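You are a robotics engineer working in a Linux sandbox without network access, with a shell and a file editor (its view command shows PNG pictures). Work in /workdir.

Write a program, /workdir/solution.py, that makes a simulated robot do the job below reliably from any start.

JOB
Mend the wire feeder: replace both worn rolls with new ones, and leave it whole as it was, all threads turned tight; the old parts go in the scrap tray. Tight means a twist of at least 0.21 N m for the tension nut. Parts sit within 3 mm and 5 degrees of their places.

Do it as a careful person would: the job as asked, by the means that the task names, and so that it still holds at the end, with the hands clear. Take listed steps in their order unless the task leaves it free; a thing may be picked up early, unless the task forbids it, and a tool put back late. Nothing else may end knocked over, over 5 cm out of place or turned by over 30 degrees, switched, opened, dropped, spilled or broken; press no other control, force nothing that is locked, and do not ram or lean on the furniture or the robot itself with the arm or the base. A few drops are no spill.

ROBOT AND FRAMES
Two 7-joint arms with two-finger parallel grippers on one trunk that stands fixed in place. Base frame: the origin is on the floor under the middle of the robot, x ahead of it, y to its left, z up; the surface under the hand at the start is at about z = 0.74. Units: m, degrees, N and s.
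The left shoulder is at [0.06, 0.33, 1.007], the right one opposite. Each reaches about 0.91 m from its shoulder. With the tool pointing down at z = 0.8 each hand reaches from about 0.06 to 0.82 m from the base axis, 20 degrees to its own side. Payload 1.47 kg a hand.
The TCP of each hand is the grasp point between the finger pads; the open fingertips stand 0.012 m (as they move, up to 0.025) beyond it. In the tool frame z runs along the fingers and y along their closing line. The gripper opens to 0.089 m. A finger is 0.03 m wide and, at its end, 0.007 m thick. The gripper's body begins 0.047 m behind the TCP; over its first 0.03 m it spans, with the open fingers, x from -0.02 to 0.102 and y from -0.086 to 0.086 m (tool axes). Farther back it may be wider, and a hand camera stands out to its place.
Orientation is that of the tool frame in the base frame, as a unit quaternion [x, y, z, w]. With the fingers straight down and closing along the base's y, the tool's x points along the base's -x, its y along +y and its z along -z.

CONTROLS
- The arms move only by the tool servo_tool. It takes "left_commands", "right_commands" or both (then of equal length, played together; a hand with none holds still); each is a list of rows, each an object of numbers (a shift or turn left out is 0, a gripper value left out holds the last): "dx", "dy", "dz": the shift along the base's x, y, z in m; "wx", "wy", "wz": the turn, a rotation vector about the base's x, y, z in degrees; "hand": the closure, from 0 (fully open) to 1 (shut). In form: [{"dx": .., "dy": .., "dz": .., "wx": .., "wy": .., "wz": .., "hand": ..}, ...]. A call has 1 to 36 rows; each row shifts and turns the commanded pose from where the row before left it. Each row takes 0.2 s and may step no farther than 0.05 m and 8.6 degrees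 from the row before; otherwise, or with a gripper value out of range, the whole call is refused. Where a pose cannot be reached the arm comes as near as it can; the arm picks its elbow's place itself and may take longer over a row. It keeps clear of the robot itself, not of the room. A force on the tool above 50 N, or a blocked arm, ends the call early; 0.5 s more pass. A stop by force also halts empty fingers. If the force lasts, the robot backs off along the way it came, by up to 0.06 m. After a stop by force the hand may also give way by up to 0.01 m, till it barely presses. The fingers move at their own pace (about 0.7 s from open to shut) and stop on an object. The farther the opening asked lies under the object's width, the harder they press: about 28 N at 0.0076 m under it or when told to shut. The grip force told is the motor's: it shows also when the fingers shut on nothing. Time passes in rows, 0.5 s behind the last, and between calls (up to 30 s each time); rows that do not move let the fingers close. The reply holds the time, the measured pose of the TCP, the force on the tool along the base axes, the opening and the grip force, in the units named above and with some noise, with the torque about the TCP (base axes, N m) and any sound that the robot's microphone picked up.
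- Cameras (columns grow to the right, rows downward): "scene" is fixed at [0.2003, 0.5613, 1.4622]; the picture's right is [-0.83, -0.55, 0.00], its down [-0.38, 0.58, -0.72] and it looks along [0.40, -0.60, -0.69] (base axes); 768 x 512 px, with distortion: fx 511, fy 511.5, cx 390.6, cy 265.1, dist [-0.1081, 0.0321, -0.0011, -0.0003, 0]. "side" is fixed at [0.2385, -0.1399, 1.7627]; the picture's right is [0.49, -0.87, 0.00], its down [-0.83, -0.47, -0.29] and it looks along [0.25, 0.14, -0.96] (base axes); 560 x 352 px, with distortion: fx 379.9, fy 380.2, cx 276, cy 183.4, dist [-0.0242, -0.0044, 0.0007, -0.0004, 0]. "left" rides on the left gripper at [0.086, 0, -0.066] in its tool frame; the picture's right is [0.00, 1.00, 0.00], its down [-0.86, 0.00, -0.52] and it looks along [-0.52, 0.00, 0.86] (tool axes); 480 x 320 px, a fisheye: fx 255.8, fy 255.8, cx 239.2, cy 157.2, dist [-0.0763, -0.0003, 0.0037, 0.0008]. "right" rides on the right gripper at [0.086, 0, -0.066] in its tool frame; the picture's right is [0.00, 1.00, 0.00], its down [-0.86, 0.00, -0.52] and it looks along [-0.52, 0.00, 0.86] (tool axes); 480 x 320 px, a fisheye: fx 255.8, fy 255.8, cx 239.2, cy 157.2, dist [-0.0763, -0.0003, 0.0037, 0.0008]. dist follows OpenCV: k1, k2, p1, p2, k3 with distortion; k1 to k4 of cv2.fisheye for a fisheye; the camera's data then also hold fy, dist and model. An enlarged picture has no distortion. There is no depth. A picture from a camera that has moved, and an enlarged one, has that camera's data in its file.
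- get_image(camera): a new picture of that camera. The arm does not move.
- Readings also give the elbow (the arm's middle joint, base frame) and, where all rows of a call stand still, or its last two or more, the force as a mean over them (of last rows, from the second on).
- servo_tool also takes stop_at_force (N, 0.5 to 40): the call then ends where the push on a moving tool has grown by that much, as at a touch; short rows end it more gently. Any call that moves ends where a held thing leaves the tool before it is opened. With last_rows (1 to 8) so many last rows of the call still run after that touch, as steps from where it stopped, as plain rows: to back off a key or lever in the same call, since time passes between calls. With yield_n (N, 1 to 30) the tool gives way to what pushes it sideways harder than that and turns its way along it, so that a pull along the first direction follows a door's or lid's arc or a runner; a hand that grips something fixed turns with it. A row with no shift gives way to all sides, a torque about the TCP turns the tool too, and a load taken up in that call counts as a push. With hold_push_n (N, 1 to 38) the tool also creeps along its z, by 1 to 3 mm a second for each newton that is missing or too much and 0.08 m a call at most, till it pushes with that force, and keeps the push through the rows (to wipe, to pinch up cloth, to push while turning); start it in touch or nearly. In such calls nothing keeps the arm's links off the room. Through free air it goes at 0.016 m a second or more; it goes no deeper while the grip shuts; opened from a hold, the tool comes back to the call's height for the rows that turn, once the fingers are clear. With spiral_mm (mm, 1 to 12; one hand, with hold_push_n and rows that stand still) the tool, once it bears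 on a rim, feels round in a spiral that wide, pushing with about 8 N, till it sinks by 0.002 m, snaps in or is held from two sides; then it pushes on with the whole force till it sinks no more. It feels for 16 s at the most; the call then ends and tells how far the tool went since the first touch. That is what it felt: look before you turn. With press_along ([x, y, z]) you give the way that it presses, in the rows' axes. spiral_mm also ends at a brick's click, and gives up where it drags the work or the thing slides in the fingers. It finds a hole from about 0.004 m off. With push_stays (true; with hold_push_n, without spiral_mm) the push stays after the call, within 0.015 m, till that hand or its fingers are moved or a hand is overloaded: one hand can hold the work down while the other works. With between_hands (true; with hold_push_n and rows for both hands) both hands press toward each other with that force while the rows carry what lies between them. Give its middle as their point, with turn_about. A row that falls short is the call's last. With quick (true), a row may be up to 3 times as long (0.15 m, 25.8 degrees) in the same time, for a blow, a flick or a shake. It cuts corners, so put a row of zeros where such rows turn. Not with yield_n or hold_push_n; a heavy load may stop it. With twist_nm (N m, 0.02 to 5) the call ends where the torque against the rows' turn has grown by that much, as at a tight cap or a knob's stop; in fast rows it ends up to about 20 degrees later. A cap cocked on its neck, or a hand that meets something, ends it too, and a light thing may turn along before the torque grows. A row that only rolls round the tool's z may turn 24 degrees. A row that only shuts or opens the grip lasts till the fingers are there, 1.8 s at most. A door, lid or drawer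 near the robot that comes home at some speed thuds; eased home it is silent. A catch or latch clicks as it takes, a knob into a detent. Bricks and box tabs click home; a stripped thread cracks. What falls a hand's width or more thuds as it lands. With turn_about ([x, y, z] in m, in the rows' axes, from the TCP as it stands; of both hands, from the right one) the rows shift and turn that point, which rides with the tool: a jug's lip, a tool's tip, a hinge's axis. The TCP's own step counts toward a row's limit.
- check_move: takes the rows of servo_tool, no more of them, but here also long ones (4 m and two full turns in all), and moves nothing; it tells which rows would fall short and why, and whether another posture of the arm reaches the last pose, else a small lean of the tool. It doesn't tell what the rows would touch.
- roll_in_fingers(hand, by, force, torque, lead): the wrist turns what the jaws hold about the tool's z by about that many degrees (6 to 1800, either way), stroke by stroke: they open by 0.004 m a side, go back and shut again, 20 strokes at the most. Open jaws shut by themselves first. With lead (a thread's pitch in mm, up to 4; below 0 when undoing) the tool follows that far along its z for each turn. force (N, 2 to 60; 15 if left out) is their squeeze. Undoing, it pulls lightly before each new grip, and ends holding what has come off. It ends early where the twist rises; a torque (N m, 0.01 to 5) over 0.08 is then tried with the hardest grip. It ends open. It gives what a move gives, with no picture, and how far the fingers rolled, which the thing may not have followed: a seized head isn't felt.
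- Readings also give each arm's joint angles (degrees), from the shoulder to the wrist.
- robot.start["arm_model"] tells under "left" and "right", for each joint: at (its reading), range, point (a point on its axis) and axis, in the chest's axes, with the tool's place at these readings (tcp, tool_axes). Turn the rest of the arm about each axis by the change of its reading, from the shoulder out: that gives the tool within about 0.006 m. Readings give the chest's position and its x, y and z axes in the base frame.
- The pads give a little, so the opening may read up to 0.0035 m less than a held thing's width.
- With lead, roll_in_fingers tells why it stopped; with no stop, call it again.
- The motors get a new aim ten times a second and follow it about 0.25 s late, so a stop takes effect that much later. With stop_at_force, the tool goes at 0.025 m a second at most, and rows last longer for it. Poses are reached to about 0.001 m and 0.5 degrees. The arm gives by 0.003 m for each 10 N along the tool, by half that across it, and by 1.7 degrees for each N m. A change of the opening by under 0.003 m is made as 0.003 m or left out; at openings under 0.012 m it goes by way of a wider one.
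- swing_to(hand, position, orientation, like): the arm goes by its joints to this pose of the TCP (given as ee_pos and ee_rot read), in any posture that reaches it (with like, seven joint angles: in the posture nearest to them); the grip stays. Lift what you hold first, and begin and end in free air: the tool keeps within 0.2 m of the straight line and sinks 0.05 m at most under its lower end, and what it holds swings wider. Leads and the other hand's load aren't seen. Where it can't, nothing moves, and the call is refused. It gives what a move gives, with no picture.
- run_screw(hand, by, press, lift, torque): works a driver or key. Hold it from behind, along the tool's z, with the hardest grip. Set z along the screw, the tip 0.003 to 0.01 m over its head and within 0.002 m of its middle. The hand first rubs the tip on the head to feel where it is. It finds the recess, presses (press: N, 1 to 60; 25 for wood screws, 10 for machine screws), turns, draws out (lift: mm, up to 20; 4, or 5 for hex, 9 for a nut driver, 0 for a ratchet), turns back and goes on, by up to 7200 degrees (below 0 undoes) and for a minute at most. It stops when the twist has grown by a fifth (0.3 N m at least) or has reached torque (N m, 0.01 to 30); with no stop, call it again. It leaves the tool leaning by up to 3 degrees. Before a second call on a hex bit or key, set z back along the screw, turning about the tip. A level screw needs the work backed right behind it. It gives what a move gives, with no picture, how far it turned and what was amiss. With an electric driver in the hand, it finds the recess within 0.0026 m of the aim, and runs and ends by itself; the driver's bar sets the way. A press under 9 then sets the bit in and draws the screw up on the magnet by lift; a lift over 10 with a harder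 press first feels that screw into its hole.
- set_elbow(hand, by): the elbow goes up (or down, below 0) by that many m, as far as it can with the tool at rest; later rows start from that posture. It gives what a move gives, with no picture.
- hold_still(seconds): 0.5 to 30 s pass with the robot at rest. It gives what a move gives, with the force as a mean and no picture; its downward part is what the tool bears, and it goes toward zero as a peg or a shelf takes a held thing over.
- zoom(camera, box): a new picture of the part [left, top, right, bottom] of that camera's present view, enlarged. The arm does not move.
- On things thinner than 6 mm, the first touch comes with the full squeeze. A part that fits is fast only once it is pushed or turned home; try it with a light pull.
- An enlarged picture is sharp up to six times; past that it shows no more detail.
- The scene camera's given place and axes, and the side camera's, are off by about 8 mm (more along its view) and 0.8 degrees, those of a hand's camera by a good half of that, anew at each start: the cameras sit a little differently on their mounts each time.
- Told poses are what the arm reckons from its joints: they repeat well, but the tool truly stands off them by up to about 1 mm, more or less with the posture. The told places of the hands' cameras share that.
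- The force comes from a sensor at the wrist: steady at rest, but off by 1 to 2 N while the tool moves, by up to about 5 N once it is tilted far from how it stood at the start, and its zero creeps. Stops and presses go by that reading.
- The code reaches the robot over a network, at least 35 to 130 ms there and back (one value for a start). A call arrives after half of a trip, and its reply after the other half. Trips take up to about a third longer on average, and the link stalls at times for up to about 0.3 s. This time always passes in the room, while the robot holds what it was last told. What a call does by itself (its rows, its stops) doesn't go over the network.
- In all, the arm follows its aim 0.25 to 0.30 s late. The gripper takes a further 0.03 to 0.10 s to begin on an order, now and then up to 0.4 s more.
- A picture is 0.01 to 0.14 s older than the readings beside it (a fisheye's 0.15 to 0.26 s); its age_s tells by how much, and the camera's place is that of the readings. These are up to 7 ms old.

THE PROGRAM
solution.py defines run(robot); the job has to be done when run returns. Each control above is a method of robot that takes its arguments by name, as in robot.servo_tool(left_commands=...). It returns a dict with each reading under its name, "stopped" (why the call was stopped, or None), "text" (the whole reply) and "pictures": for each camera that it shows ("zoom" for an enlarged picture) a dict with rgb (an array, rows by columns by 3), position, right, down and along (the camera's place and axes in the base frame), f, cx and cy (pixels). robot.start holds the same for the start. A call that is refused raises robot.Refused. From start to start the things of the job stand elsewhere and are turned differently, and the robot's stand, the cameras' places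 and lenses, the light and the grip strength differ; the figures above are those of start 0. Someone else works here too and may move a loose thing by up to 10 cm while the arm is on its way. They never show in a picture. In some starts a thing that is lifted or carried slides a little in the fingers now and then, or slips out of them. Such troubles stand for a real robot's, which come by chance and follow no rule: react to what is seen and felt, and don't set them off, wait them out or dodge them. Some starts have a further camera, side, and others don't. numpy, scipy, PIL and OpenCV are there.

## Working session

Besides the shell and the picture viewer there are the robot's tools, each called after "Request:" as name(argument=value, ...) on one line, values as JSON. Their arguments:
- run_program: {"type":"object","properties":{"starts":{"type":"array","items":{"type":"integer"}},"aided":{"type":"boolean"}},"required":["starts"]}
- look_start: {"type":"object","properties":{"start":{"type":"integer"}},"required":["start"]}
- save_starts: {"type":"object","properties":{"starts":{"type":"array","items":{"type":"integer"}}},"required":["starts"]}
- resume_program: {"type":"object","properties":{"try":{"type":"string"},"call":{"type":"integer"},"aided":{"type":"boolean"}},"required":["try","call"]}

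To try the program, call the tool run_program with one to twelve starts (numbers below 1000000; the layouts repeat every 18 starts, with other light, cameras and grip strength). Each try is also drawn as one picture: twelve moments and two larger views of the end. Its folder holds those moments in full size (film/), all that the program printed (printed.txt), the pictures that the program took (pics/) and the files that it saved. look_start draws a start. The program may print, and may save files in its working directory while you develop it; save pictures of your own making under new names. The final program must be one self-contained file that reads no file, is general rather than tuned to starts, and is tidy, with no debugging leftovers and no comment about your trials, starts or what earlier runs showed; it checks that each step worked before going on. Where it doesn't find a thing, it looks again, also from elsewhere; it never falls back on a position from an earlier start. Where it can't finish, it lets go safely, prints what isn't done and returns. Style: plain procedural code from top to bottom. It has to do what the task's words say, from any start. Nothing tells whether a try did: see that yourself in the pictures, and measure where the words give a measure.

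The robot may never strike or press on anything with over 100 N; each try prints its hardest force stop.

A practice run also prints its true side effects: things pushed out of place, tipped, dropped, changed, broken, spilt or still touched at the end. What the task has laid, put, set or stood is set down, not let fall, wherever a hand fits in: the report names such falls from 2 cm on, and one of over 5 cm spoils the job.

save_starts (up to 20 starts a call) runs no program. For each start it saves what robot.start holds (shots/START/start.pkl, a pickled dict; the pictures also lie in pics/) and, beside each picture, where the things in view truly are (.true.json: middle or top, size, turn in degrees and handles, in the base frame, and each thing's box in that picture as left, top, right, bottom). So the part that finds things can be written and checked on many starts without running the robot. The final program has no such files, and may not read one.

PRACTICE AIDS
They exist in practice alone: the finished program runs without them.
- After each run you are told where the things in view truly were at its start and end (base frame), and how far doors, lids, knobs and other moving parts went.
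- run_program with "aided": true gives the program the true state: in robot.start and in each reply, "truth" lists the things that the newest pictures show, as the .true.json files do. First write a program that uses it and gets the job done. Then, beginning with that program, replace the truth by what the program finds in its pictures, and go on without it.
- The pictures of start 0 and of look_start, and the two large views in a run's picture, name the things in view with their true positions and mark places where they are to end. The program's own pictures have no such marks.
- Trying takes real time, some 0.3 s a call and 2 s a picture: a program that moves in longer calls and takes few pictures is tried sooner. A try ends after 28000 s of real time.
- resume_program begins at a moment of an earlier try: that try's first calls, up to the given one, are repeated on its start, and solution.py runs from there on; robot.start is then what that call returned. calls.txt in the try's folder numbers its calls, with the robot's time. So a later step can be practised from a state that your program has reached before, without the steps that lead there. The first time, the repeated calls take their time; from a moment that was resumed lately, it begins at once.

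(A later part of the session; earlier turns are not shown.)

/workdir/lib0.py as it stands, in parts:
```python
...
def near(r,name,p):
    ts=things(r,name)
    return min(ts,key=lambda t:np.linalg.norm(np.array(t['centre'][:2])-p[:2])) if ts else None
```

View /tmp/a.png

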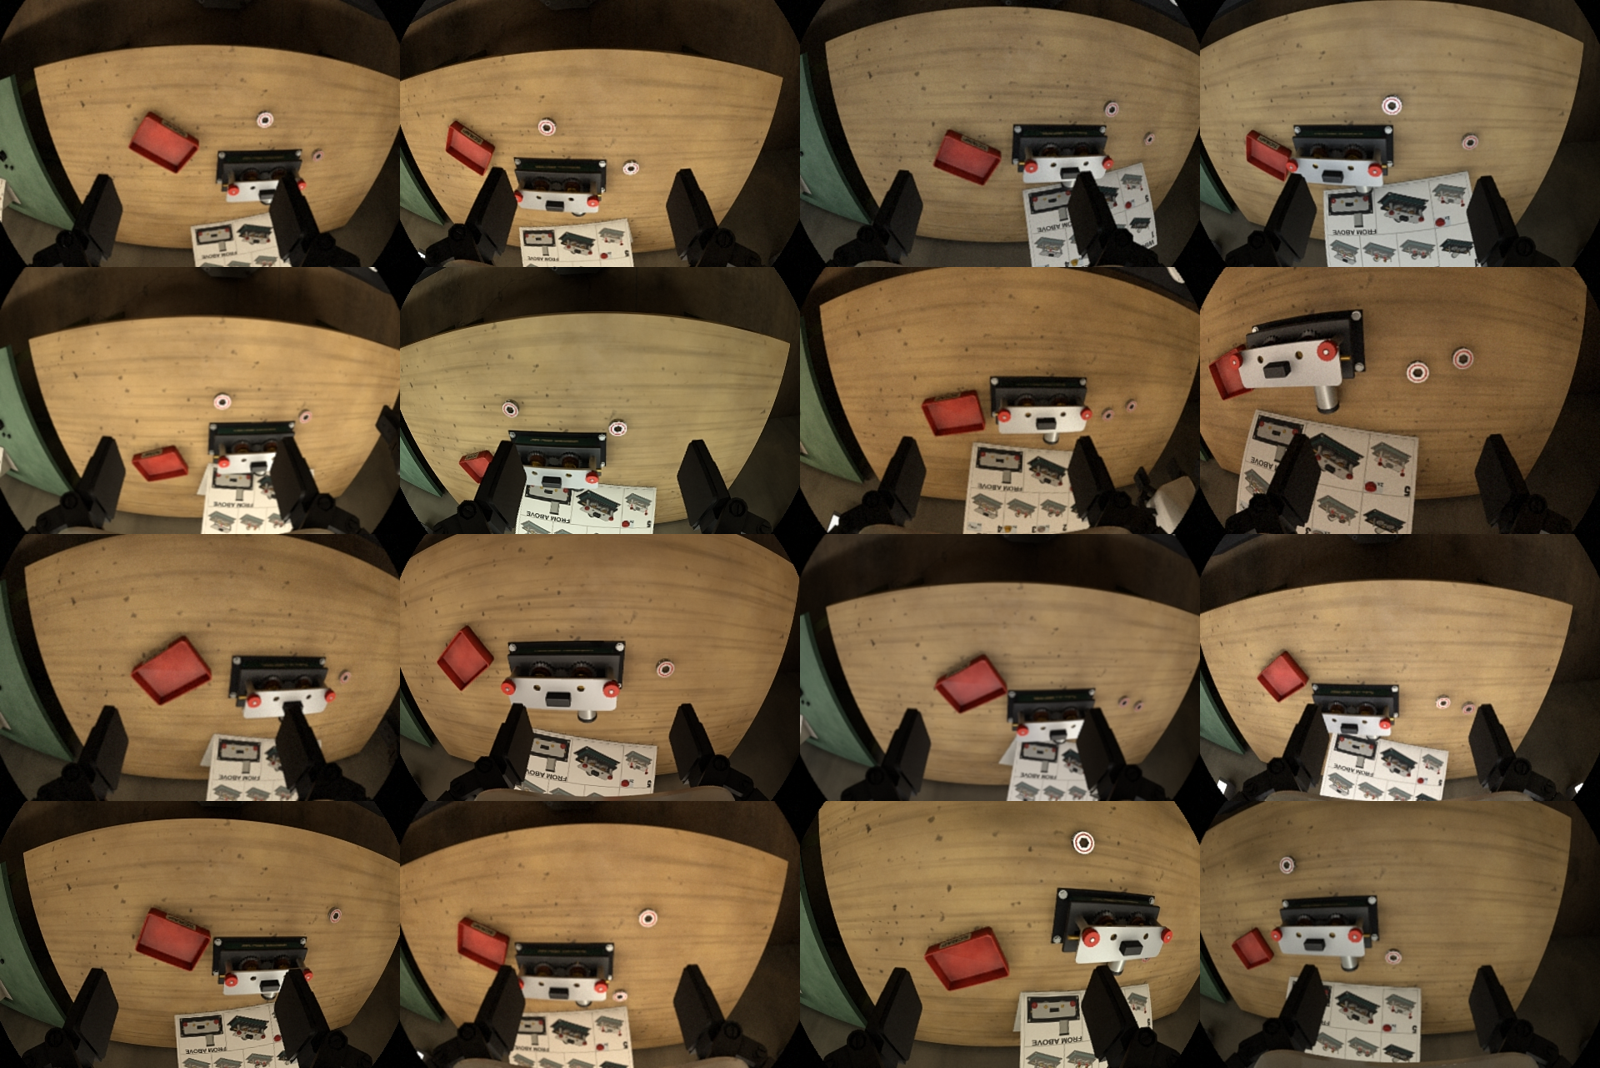

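```bash
cd /workdir; mkdir -p dev; cat > dev/motion0.py <<'E'
import math, pickle
import cv2
import numpy as np
from scipy.spatial.transform import Rotation as Rot
S={}
SIDE={'left':1,'right':-1}
TABLE=0.74
def note(reply):
    if 'left_ee_pos' in reply: S['now']=reply
    return reply
def tcp(h): return np.array(S['now'][h+'_ee_pos'],float)
def tool_rot(h): return Rot.from_quat(S['now'][h+'_ee_rot'])
def gap(h): return S['now'][h+'_finger_gap']
def force(h): return np.array(S['now'].get(h+'_mean force',S['now'][h+'_wrist_force']),float)
def facing(yaw,lean=0.0): return Rot.from_euler('ZY',[yaw,180-lean],degrees=True)
def from_shoulder(h,p): return np.array([p[0]-0.06,p[1]-0.33*SIDE[h]])
def stretch(h,p): return float(np.linalg.norm(from_shoulder(h,p)))
def middle_yaw(h,p):
    d=from_shoulder(h,p); return math.degrees(math.atan2(d[1],d[0]))+180*SIDE[h]
def wrap(a,period=360): return (a+period/2)%period-period/2
def unwrap_yaw(h,p,yaw):
    m=middle_yaw(h,p); return m+wrap(yaw-m)
def closure(g): return float(np.clip(1-g/0.089,0,1))
def measured_yaw(h,near):
    y=tool_rot(h).apply([0,1,0]); return near+wrap(math.degrees(math.atan2(-y[0],y[1]))-near)
def send(h,rows,**k):
    for i in range(0,len(rows),36):
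        r=note(S['robot'].servo_tool(**{h+'_commands':rows[i:i+36]},**k))
        if r['stopped']: break
    return r
def rows_to(h,p,yaw,lean,step,turn=8.0):
    a=S['aim'][h]; d=np.asarray(p,float)-a['p']
    n=max(1,math.ceil(np.linalg.norm(d)/step),math.ceil(math.hypot(yaw-a['yaw'],lean-a['lean'])/turn))
    rs=[facing(a['yaw']+(yaw-a['yaw'])*k/n,a['lean']+(lean-a['lean'])*k/n) for k in range(n+1)]
    return [dict(zip(('dx','dy','dz','wx','wy','wz'),map(float,np.r_[d/n,(r1*r0.inv()).as_rotvec(degrees=True)]))) for r0,r1 in zip(rs,rs[1:])]
def move(h,p=None,yaw=None,lean=None,opening=None,step=0.04,turn=8.0,**k):
    a=S['aim'][h]
    p=a['p'] if p is None else np.asarray(p,float)
    yaw=a['yaw'] if yaw is None else yaw
    lean=a['lean'] if lean is None else lean
    rows=rows_to(h,p,yaw,lean,step,turn)
    if opening is not None: rows[0]['hand']=closure(opening)
    r=send(h,rows,**k)
    if r['stopped']: a.update(p=tcp(h),yaw=measured_yaw(h,yaw))
    else:
        a.update(p=p,yaw=yaw,lean=lean)
        if np.linalg.norm(tcp(h)-p)>0.006: print('SHORT',h,p,tcp(h),yaw,S['now'][h+'_joint angles'])
    return r
def trust(h):
    a=S['aim'][h]; e=tcp(h)-a['p']; a['p']=a['p']+e-np.clip(e,-0.0005,0.0005)
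def shift(h,d,**k): return move(h,S['aim'][h]['p']+d,**k)
def height(h,z,**k): return move(h,[*S['aim'][h]['p'][:2],z],**k)
def jaws(h,g): return send(h,[{'hand':closure(g)}])
def square_up(h,p,yaw,lean=0.0):
    q=S['now'][h+'_joint angles']; m=middle_yaw(h,p)
    like=[(180*SIDE[h]-m)*SIDE[h],q[1],0,q[3],0,q[5],(yaw-m)*SIDE[h]]
    note(S['robot'].swing_to(hand=h,position=list(map(float,p)),orientation=list(map(float,facing(yaw,lean).as_quat())),like=list(map(float,like))))
    S['aim'][h]=dict(p=np.array(p,float),yaw=yaw,lean=lean)
def travel(h,p,yaw,lean=0.0,over=0.915,opening=None):
    yaw=unwrap_yaw(h,p,yaw)
    if S['aim'][h]['p'][2]<over-0.002: height(h,over)
    top=[p[0],p[1],max(over,p[2])]
    move(h,top,yaw,lean,opening)
    square_up(h,top,yaw,lean)
    if p[2]<top[2]: move(h,p)
def park(h):
    if S['parked'][h]: return
    travel(h,[0.33,0.42*SIDE[h],1.02],70*SIDE[h]); S['parked'][h]=True
def use(h):
    park('left' if h=='right' else 'right'); S['parked'][h]=False
def fine(h,p,tol=0.0003):
    p=np.asarray(p,float); move(h,p,step=0.01)
    for i in range(6):
        e=p-tcp(h)
        if np.linalg.norm(e[:2])<tol: break
        shift(h,np.r_[e[:2]*0.6,0])
def project(pic,P):
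    d=np.atleast_2d(P)-pic['position']
    x,y,z=d@pic['right'],d@pic['down'],d@pic['along']
    if pic.get('model')=='fisheye':
        r=np.hypot(x,y)+1e-9; t=np.arctan2(r,z)
        s=t*np.polyval([*pic['dist'][::-1],1],t*t)/r
    else: s=1/z
    return np.stack([pic['cx']+pic['f']*s*x,pic['cy']+pic.get('fy',pic['f'])*s*y],-1)
def nominal(h):
    R=tool_rot(h); c=dict(S['robot'].start['pictures'][h]); c.pop('rgb')
    c.update(position=tcp(h)+R.apply([0.086,0,-0.066]),right=R.apply([0,1,0]),down=R.apply([-0.857,0,-0.515]),along=R.apply([-0.515,0,0.857]))
    return c
def record(h,r,key,tag):
    pic=dict(r['pictures'][key]); pic.update(hand=h,tag=tag,tcp=tcp(h),quat=tool_rot(h).as_quat(),gap=gap(h),truth=r.get('truth'),time=S['now']['time'],joints=S['now'][h+'_joint angles'])
    S['n']=S.get('n',0)+1
    pickle.dump(pic,open(f"d{S['n']:03d}_{tag}.pkl",'wb')); S['truth']=r.get('truth')
    return pic
def wide(h,tag):
    note(S['robot'].hold_still(seconds=0.5))
    return record(h,S['robot'].get_image(camera=h),h,tag)
def closeup(h,P,half,tag):
    note(S['robot'].hold_still(seconds=0.5))
    c=nominal(h); u,v=project(c,P)[0]; w=max(40,c['f']*half/np.linalg.norm(np.asarray(P)-c['position']))
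    box=[int(max(0,u-w)),int(max(0,v-w)),int(min(480,u+w)),int(min(320,v+w))]
    return record(h,S['robot'].zoom(camera=h,box=box),'zoom',tag)
def begin(robot):
    S.clear(); S.update(robot=robot,now=robot.start,aim={},parked={'left':False,'right':False})
    for h in SIDE: S['aim'][h]=dict(p=tcp(h),yaw=unwrap_yaw(h,tcp(h),measured_yaw(h,0)),lean=0.0)
E
cat > dev/aided0.py <<'E'
def log(*a): print(round(S['now']['time']),*a)
def true(name,p):
    ts=[t for t in S['truth'] if t['name']==name]
    return min(ts,key=lambda t:np.linalg.norm(np.array(t['centre'][:2])-p[:2])) if ts else None
def inhand(h,name,tag):
    closeup(h,tcp(h)+[0,0,-0.018],0.034,tag+'_held')
    t=true(name,tcp(h))
    if t: log('   held',tag,name,np.round(tool_rot(h).inv().apply(np.array(t['centre'])-tcp(h))*1000,1),'tilt',t['tilt'],'gap',gap(h),'at',t['centre'])
    else: log('   held',tag,name,'not seen',gap(h))
    if gap(h)<0.008:
        wide(h,'lost'); log('LOST',name,[(t['name'],t['centre'],t['tilt']) for t in S['truth'] if t['name']==name]); raise RuntimeError('lost')
    return t
def nearest(p): return min(SIDE,key=lambda h:stretch(h,p))
KIND={'tension nut':(0.028,0.018,0.028),'roll cap':(0.018,0.017,0.0295),'new roll':(0.04,0.014,0.0275),'worn roll':(0.04,0.014,0.0275)}
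def spot(hands,near,r=0.05):
    best=None
    F=S['F']
    for x in np.arange(F[0]-0.2,F[0]+0.03,0.01):
        for y in np.arange(-0.42,0.45,0.01):
            p=np.array([x,y])
            if any(not 0.28<stretch(h,p)<0.64 for h in hands): continue
            ry=r if r<0.1 else 0.13; rx=r if r<0.1 else 0.06
            if abs(x-F[0]+0.005)<0.06+rx and abs(y-F[1])<0.125+ry: continue
            if any(abs(x-q[0])<rx+qx and abs(y-q[1])<ry+qy for q,qx,qy in S['things'].values()): continue
            d=np.linalg.norm(p-near[:2])
            if best is None or d<best[0]: best=(d,p)
    return best[1]
def freeyaw(h,p):
    F=S['F']; d=p[:2]-F[:2]
    if abs(d[1])>0.125: c=90*np.sign(d[1])*-1
    elif d[0]<0: c=0
    else: c=-90*np.sign(d[1]) if abs(d[1])>0.02 else 90
    if d[0]>0.05 and abs(d[1])<=0.125: c=180 if abs(d[0])<0.11 else c
    m=middle_yaw(h,p); u=np.clip(wrap(c-m),-160,160)
    return m+u
def put(h,name,key,xy,low,yaw=None):
    w=KIND[name][0]
    travel(h,[*xy,low+0.03],freeyaw(h,xy) if yaw is None else yaw)
    inhand(h,name,'carried')
    height(h,low+0.004,step=0.01); r=shift(h,[0,0,-0.012],step=0.002,stop_at_force=2.5); log('put',name,np.round(tcp(h),4),bool(r['stopped']))
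    jaws(h,w+0.012); shift(h,[0,0,0.05])
    closeup(h,[*xy,0.75],0.034,'put')
    S['things'][key]=(np.array(xy),0.025,0.025)
def pick(h,name,key,yaw=None,hexto=None):
    w,tall,up=KIND[name]; p=S['things'][key][0]
    for k in range(4):
        travel(h,[*p,0.915],freeyaw(h,p) if yaw is None else yaw,opening=w+0.016); wide(h,'hover')
        t=true(name,p); q=np.array(t['centre'][:2])
        if np.linalg.norm(q-p)>0.005: log('MOVED (hover)',name,p,t); p=q; continue
        y=S['aim'][h]['yaw']
        if hexto is not None:
            y0=y+wrap(hexto+t['yaw']+90-y,60)
            if abs(y0-middle_yaw(h,p))>165: y0-=60*np.sign(y0-middle_yaw(h,p))
            y=y0
        move(h,[*q,TABLE+tall+0.055],y); closeup(h,[*q,TABLE+tall],0.034,'look')
        t=true(name,q)
        if t is None or np.linalg.norm(np.array(t['centre'][:2])-q)>0.003: log('MOVED (look)',name,q,t); continue
        r=height(h,TABLE+up+0.01,step=0.01,stop_at_force=5); fine(h,[*q,TABLE+up])
        closeup(h,[*q,TABLE+tall],0.034,'around'); t=true(name,q)
        if t is None or np.linalg.norm(np.array(t['centre'][:2])-q)>0.003: log('MOVED (around)',name,q,t); continue
        jaws(h,0); z=tcp(h)[2]-TABLE; inhand(h,name,'gripped'); shift(h,[0,0,0.02],step=0.01); inhand(h,name,'lifted')
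        del S['things'][key]; return z
    raise RuntimeError('pick')
def insert(h,name,xy,zlow,lead,yaw):
    travel(h,[*xy,zlow+lead+0.015],yaw); inhand(h,name,'over')
    fine(h,[*xy,zlow+lead+0.002])
    r=height(h,zlow-0.003,step=0.002,stop_at_force=4); log('insert',name,round(tcp(h)[2]-zlow,4))
    if tcp(h)[2]-zlow>0.004:
        r=send(h,[{'dz':0.0}]*3,hold_push_n=8,spiral_mm=3); S['aim'][h]['p']=tcp(h); log('spiral',round(tcp(h)[2]-zlow,4),np.round(tcp(h)[:2]-xy,4),[l for l in r['text'].split('\n') if 'spiral' in l or 'felt' in l or 'touch' in l])
        inhand(h,name,'spiral')
        if tcp(h)[2]-zlow>0.004: raise RuntimeError('insert')
def run(robot):
    begin(robot)
    try: job(robot)
    except RuntimeError as e: log('FAILED',e)
def job(robot):
    S['truth']=robot.start['truth']; F=S['F']=np.array(true('pressure bridge',np.zeros(2))['centre']); S['things']={}
    posts=[F[:2]+[-0.024,s*0.092] for s in(1,-1)]; shafts=[F[:2]+[-0.016,s*0.04] for s in(1,-1)]
    seen={}
    for h in SIDE:
        use(h)
        for p in ([0.42,0.12*SIDE[h],1.08],[F[0]+0.02,F[1]+0.12*SIDE[h],1.03]):
            travel(h,p,15*SIDE[h],opening=0.089); wide(h,'survey')
            for t in S['truth']:
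                if 'centre' in t: seen[(t['name'],*t['centre'])]=t
        P=posts[0 if h=='left' else 1]
        for z in (0.93,0.875):
            for yaw in (0,90,180):
                travel(h,[*P,z],yaw*SIDE[h],over=z if yaw else 0.93); closeup(h,[*P,0.85],0.03,'calib')
        travel(h,[F[0]-0.03,F[1],0.93],0); wide(h,'front')
    new=[t for t in seen.values() if t['name']=='new roll']; tray=[t for t in seen.values() if t['name']=='scrap tray'][0]
    log('leaflet',[(np.round(np.array(t['centre'])-F,3),t['yaw']) for t in seen.values() if t['name']=='leaflet'])
    for i,t in enumerate(new[:2]): S['things']['new%d'%i]=(np.array(t['centre'][:2]),0.04,0.04)
    S['things']['tray']=(np.array(tray['centre'][:2]),0.09,0.095)
    for i,P in enumerate(posts):
        h=nearest(P); use(h); y0=110*SIDE[h]-90
        travel(h,[*P,0.91],y0,opening=0.04); height(h,0.8635,step=0.01,stop_at_force=5); z=0.8635
        for k in range(14):
            z+=0.000625*(k<13)
            jaws(h,0); move(h,[*P,z],y0+180,turn=8.5 if k==0 else 8.5)
            if k<13: jaws(h,0.04); trust(h); send(h,[{'wz':-20}]*9); S['aim'][h]['yaw']=y0; trust(h)
        r=shift(h,[0,0,0.02],step=0.002,stop_at_force=6); log('nut off',not r['stopped']); inhand(h,'tension nut','off')
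        put(h,'tension nut','nut%d'%i,spot([h],P),TABLE+0.0285)
    h=nearest(F); use(h); lean=12
    travel(h,[F[0],F[1],0.91],0,lean,opening=0.06); wide(h,'bridge_look'); closeup(h,[*F[:2],0.835],0.06,'bridge_look')
    height(h,0.8655,step=0.01,stop_at_force=5); jaws(h,0); wide(h,'bridge_gripped'); z=tcp(h)[2]-0.786
    r=shift(h,[0,0,0.085],step=0.004,stop_at_force=15); log('bridge off',not r['stopped']); wide(h,'bridge_held'); inhand(h,'pressure bridge','off')
    B=spot([h],F[:2]-[0.15,0],0.2); by=unwrap_yaw(h,B,0); m=middle_yaw(h,B); by=m+np.clip(wrap(0-m),-160,160)
    travel(h,[*B,TABLE+z+0.02],by,lean,over=0.95); wide(h,'bridge_held'); inhand(h,'pressure bridge','carried')
    r=shift(h,[0,0,-0.03],step=0.002,stop_at_force=4); log('bridge put',tcp(h),by); jaws(h,0.06); shift(h,[0,0,0.05]); wide(h,'bridge_look')
    S['things']['bridge']=(B,0.05,0.115)
    for i,P in enumerate(shafts):
        h=nearest(P); use(h)
        travel(h,[*P,0.885],0,opening=0.028); closeup(h,[*P,0.815],0.03,'cap_on')
        height(h,0.8375,step=0.01,stop_at_force=5); jaws(h,0); inhand(h,'roll cap','gripped')
        r=shift(h,[0,0,0.025],step=0.003); log('cap off',[l for l in r['text'].split('\n') if 'heard' in l]); inhand(h,'roll cap','off')
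        put(h,'roll cap','cap%d'%i,spot([h],P),TABLE+0.0295)
    T=np.array(tray['centre'][:2])
    for i,P in enumerate(shafts):
        h='right' if stretch('right',P)<0.70 else 'left'; use(h)
        travel(h,[*P,0.885],90*SIDE[h],opening=0.052); closeup(h,[*P,0.808],0.034,'worn_on')
        height(h,0.8215,step=0.01,stop_at_force=5); jaws(h,0); inhand(h,'worn roll','gripped')
        r=shift(h,[0,0,0.03],step=0.003); inhand(h,'worn roll','off')
        if h=='left':
            put(h,'worn roll','worn',spot(list(SIDE),P),TABLE+0.0275); h='right'; use(h); pick(h,'worn roll','worn')
        travel(h,[T[0]-0.05,T[1],0.93],0); wide(h,'tray')
        t=true('scrap tray',T)
        if np.linalg.norm(np.array(t['centre'][:2])-T)>0.003: log('MOVED tray',t)
        T=np.array(t['centre'][:2]); a=math.radians(t['yaw'])
        put(h,'worn roll','scrap%d'%i,T+(1 if i else -1)*0.03*np.array([math.cos(a),math.sin(a)]),TABLE+0.0315,yaw=t['yaw'] if T[1]<0 else t['yaw']+180)
    for i,P in enumerate(shafts):
        key=min([k for k in S['things'] if k.startswith('new')],key=lambda k:-S['things'][k][0][1]); p=S['things'][key][0]
        hs=[h for h in SIDE if stretch(h,P)<0.70 and stretch(h,p)<0.705]
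        if not hs:
            h=nearest(p); use(h); pick(h,'new roll',key); put(h,'new roll',key,spot(list(SIDE),P),TABLE+0.0275); hs=[nearest(P)]
        h=min(hs,key=lambda h:stretch(h,P)); use(h)
        z=pick(h,'new roll',key,hexto=90*SIDE[h])
        insert(h,'new roll',P,0.794+z,0.014,90*SIDE[h]); jaws(h,0.052); shift(h,[0,0,0.05]); closeup(h,[*P,0.808],0.034,'new_on'); log(true('new roll',P))
    for i,P in enumerate(shafts):
        h=nearest(P); use(h); z=pick(h,'roll cap','cap%d'%i)
        insert(h,'roll cap',P,0.809+z,0.009,0)
        for k in range(10):
            r=shift(h,[0,0,-0.001]); heard=[l for l in r['text'].split('\n') if 'heard' in l]
            if heard or force(h)[2]>26: break
        log('snap',heard,force(h),round(tcp(h)[2]-z,4)); S['aim'][h]['p']=S['aim'][h]['p'].copy(); height(h,tcp(h)[2]); jaws(h,0.028); shift(h,[0,0,0.05]); closeup(h,[*P,0.815],0.03,'cap_back'); log(true('roll cap',P))
    h=nearest(F); use(h)
    for k in range(3):
        travel(h,[*B,0.87],by,lean,opening=0.06); wide(h,'bridge_look'); t=true('pressure bridge',B)
        if np.linalg.norm(np.array(t['centre'][:2])-B)<0.003 and k: break
        if np.linalg.norm(np.array(t['centre'][:2])-B)>0.003: log('MOVED bridge',B,t); by=t['yaw']+90
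        B=np.array(t['centre'][:2])
    height(h,0.8195,step=0.01,stop_at_force=5); jaws(h,0); wide(h,'bridge_gripped'); z=tcp(h)[2]-TABLE
    travel(h,[*F[:2],0.863+z],0,lean,over=0.95); wide(h,'bridge_held'); closeup(h,[*posts[0],0.86],0.03,'sleeve'); closeup(h,[*posts[1],0.86],0.03,'sleeve'); t=inhand(h,'pressure bridge','over')
    fine(h,[*F[:2],0.855+z]); r=shift(h,[0,0,-0.01],step=0.001,stop_at_force=3); log('bridge in',round(tcp(h)[2]-z,4))
    if tcp(h)[2]-z>0.848:
        r=send(h,[{'dz':0.0}]*3,hold_push_n=6,spiral_mm=3); S['aim'][h]['p']=tcp(h); log('spiral',round(tcp(h)[2]-z,4)); inhand(h,'pressure bridge','spiral')
        if tcp(h)[2]-z>0.848: raise RuntimeError('bridge')
    for k in range(4):
        r=height(h,0.783+z,step=0.004,stop_at_force=10); log('bridge down',round(tcp(h)[2]-z,4),force(h))
        if tcp(h)[2]-z<0.789: break
    jaws(h,0.06); shift(h,[0,0,0.05])
    for i,P in enumerate(posts):
        h=nearest(P); use(h); y0=110*SIDE[h]+90; z=pick(h,'tension nut','nut%d'%i)
        insert(h,'tension nut',P,0.8425+z,0.011,y0); z=tcp(h)[2]; P=tcp(h)[:2]
        for k in range(18):
            jaws(h,0); z-=0.000625
            r=move(h,[*P,z],y0-180,turn=8.5,twist_nm=0.15)
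            if r['stopped']: break
            jaws(h,0.04); trust(h); send(h,[{'wz':20}]*9); S['aim'][h]['yaw']=y0; trust(h)
        ts=[]
        for j in range(25):
            r=send(h,[{'wz':-2.0}]); ts.append(r[h+'_torque'][2])
            if min(ts[-2:])>0.3: break
        S['aim'][h]['yaw']-=2*len(ts)
        log('tight',k,ts,S['now'][h+'_grasp_force']); jaws(h,0.045); shift(h,[0,0,0.05]); closeup(h,[*P,0.85],0.03,'nut_back')
    park(h); log('DONE')
E
cat dev/motion0.py dev/aided0.py > solution.py
```

```text
(no output)
```

Request:
run_program(starts=[0,1], aided=true)

```text
start 0: the program crashed; ended at 457 s after 248 calls; force stops 0; side effects: wf bridge is still touched; picture: runs/015_start0/film.png
truly, at the start (base frame, m): new roll middle [0.434, -0.05, 0.747], turned -115.0 degrees; new roll middle [0.433, 0.267, 0.747], turned -46.0 degrees; pressure bridge middle [0.581, -0.05, 0.821], turned -90.0 degrees; roll cap middle [0.565, -0.01, 0.817], turned -90.0 degrees; roll cap middle [0.565, -0.09, 0.817], turned -90.0 degrees; tension nut middle [0.557, 0.042, 0.844], turned -90.0 degrees; tension nut middle [0.557, -0.142, 0.844], turned -90.0 degrees; worn roll middle [0.565, -0.01, 0.801], turned -90.0 degrees; worn roll middle [0.565, -0.09, 0.801], turned -90.0 degrees; scrap top [0.501, -0.328, 0.744], turned -67.0 degrees; scrap tray middle [0.501, -0.328, 0.757], turned -67.0 degrees; leaflet middle [0.838, -0.03, 0.873], turned -104.0 degrees
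truly, at the end (base frame, m): new roll middle [0.434, -0.05, 0.747], turned -115.0 degrees; new roll middle [0.433, 0.267, 0.747], turned -46.0 degrees; pressure bridge middle [0.581, -0.05, 0.907], turned -90.0 degrees; roll cap middle [0.565, -0.01, 0.817], turned -90.0 degrees; roll cap middle [0.565, -0.09, 0.817], turned -90.0 degrees; tension nut middle [0.562, 0.129, 0.749], turned -15.0 degrees; tension nut middle [0.462, -0.15, 0.749], turned -74.0 degrees; worn roll middle [0.565, -0.01, 0.801], turned -90.0 degrees; worn roll middle [0.565, -0.09, 0.801], turned -90.0 degrees; scrap top [0.501, -0.328, 0.744], turned -67.0 degrees; leaflet middle [0.838, -0.03, 0.873], turned -104.0 degrees; scrap tray middle [0.501, -0.328, 0.757], turned -67.0 degrees
108 leaflet [(array([0.257, 0.02 , 0.052]), -104.0)]
259 nut off True
260    held off tension nut [ 0.6  0.2 20. ] tilt 0 gap 0.0272 at [0.557, 0.042, 0.872]
267    held carried tension nut [-0.8  0.3 20.6] tilt 0 gap 0.0272 at [0.561, 0.129, 0.778]
270 put tension nut [0.5615 0.1296 0.7695] True
425 nut off True
426    held off tension nut [-0.3 -0.2 18.5] tilt 0 gap 0.0272 at [0.557, -0.142, 0.871]
431    held carried tension nut [-0.2 -0.8 19.6] tilt 0 gap 0.0272 at [0.461, -0.151, 0.779]
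434 put tension nut [ 0.4612 -0.1498  0.768 ] True
455 bridge off True
457    held off pressure bridge [ 9.   0.1 43.2] tilt 0 gap 0.0442 at [0.581, -0.05, 0.907]
Traceback (most recent call last):
  File "solution.py", line 178, in run
    try: job(robot)
         ~~~^^^^^^^
  File "solution.py", line 212, in job
    B=spot([h],F[:2]-[0.15,0],0.2); by=unwrap_yaw(h,B,0); m=middle_yaw(h,B); by=m+np.clip(wrap(0-m),-160,160)
  File "solution.py", line 131, in spot
    return best[1]
           ~~~~^^^
TypeError: 'NoneType' object is not subscriptable

start 1: the program crashed; ended at 67 s after 48 calls; force stops 0; side effects: none; picture: runs/015_start1/film.png
truly, at the start (base frame, m): new roll middle [0.518, 0.037, 0.747], turned 170.0 degrees; new roll middle [0.638, 0.238, 0.747], turned 86.0 degrees; pressure bridge middle [0.681, 0.05, 0.821], turned -90.0 degrees; roll cap middle [0.665, 0.09, 0.817], turned -90.0 degrees; roll cap middle [0.665, 0.01, 0.817], turned -90.0 degrees; tension nut middle [0.657, 0.142, 0.844], turned -90.0 degrees; tension nut middle [0.657, -0.042, 0.844], turned -90.0 degrees; worn roll middle [0.665, 0.09, 0.801], turned -90.0 degrees; worn roll middle [0.665, 0.01, 0.801], turned -90.0 degrees; scrap top [0.584, -0.214, 0.744], turned -125.0 degrees; scrap tray middle [0.584, -0.214, 0.757], turned -125.0 degrees
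truly, at the end (base frame, m): new roll middle [0.518, 0.037, 0.747], turned 170.0 degrees; new roll middle [0.638, 0.238, 0.747], turned 86.0 degrees; pressure bridge middle [0.681, 0.05, 0.821], turned -90.0 degrees; roll cap middle [0.665, 0.09, 0.817], turned -90.0 degrees; roll cap middle [0.665, 0.01, 0.817], turned -90.0 degrees; tension nut middle [0.657, 0.142, 0.844], turned -90.0 degrees; tension nut middle [0.657, -0.042, 0.844], turned -90.0 degrees; worn roll middle [0.665, 0.09, 0.801], turned -90.0 degrees; worn roll middle [0.665, 0.01, 0.801], turned -90.0 degrees; scrap top [0.584, -0.214, 0.744], turned -125.0 degrees; scrap tray middle [0.584, -0.214, 0.757], turned -125.0 degrees; leaflet middle [1.019, 0.07, 0.873], turned -76.0 degrees
SHORT right [ 0.701 -0.07   1.03 ] [ 0.6757 -0.0755  1.0337] -15.0 [22.5, 54.8, -0.4, 23.2, 0.4, 101.6, -142.6]
Traceback (most recent call last):
  File "solution.py", line 178, in run
    try: job(robot)
         ~~~^^^^^^^
  File "solution.py", line 187, in job
    travel(h,p,15*SIDE[h],opening=0.089); wide(h,'survey')
    ~~~~~~^^^^^^^^^^^^^^^^^^^^^^^^^^^^^^
  File "solution.py", line 64, in travel
    square_up(h,top,yaw,lean)
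    ~~~~~~~~~^^^^^^^^^^^^^^^^
  File "solution.py", line 57, in square_up
    note(S['robot'].swing_to(hand=h,position=list(map(float,p)),orientation=list(map(float,facing(yaw,lean).as_quat())),like=list(map(float,like))))
         ~~~~~~~~~~~~~~~~~~~^^^^^^^^^^^^^^^^^^^^^^^^^^^^^^^^^^^^^^^^^^^^^^^^^^^^^^^^^^^^^^^^^^^^^^^^^^^^^^^^^^^^^^^^^^^^^^^^^^^^^^^^^^^^^^^^^^^^^^^
Refused: it found no way there; nothing moved
```

```bash
cd /workdir; ls runs | tail -2
```

```text
015_start0
015_start1
```

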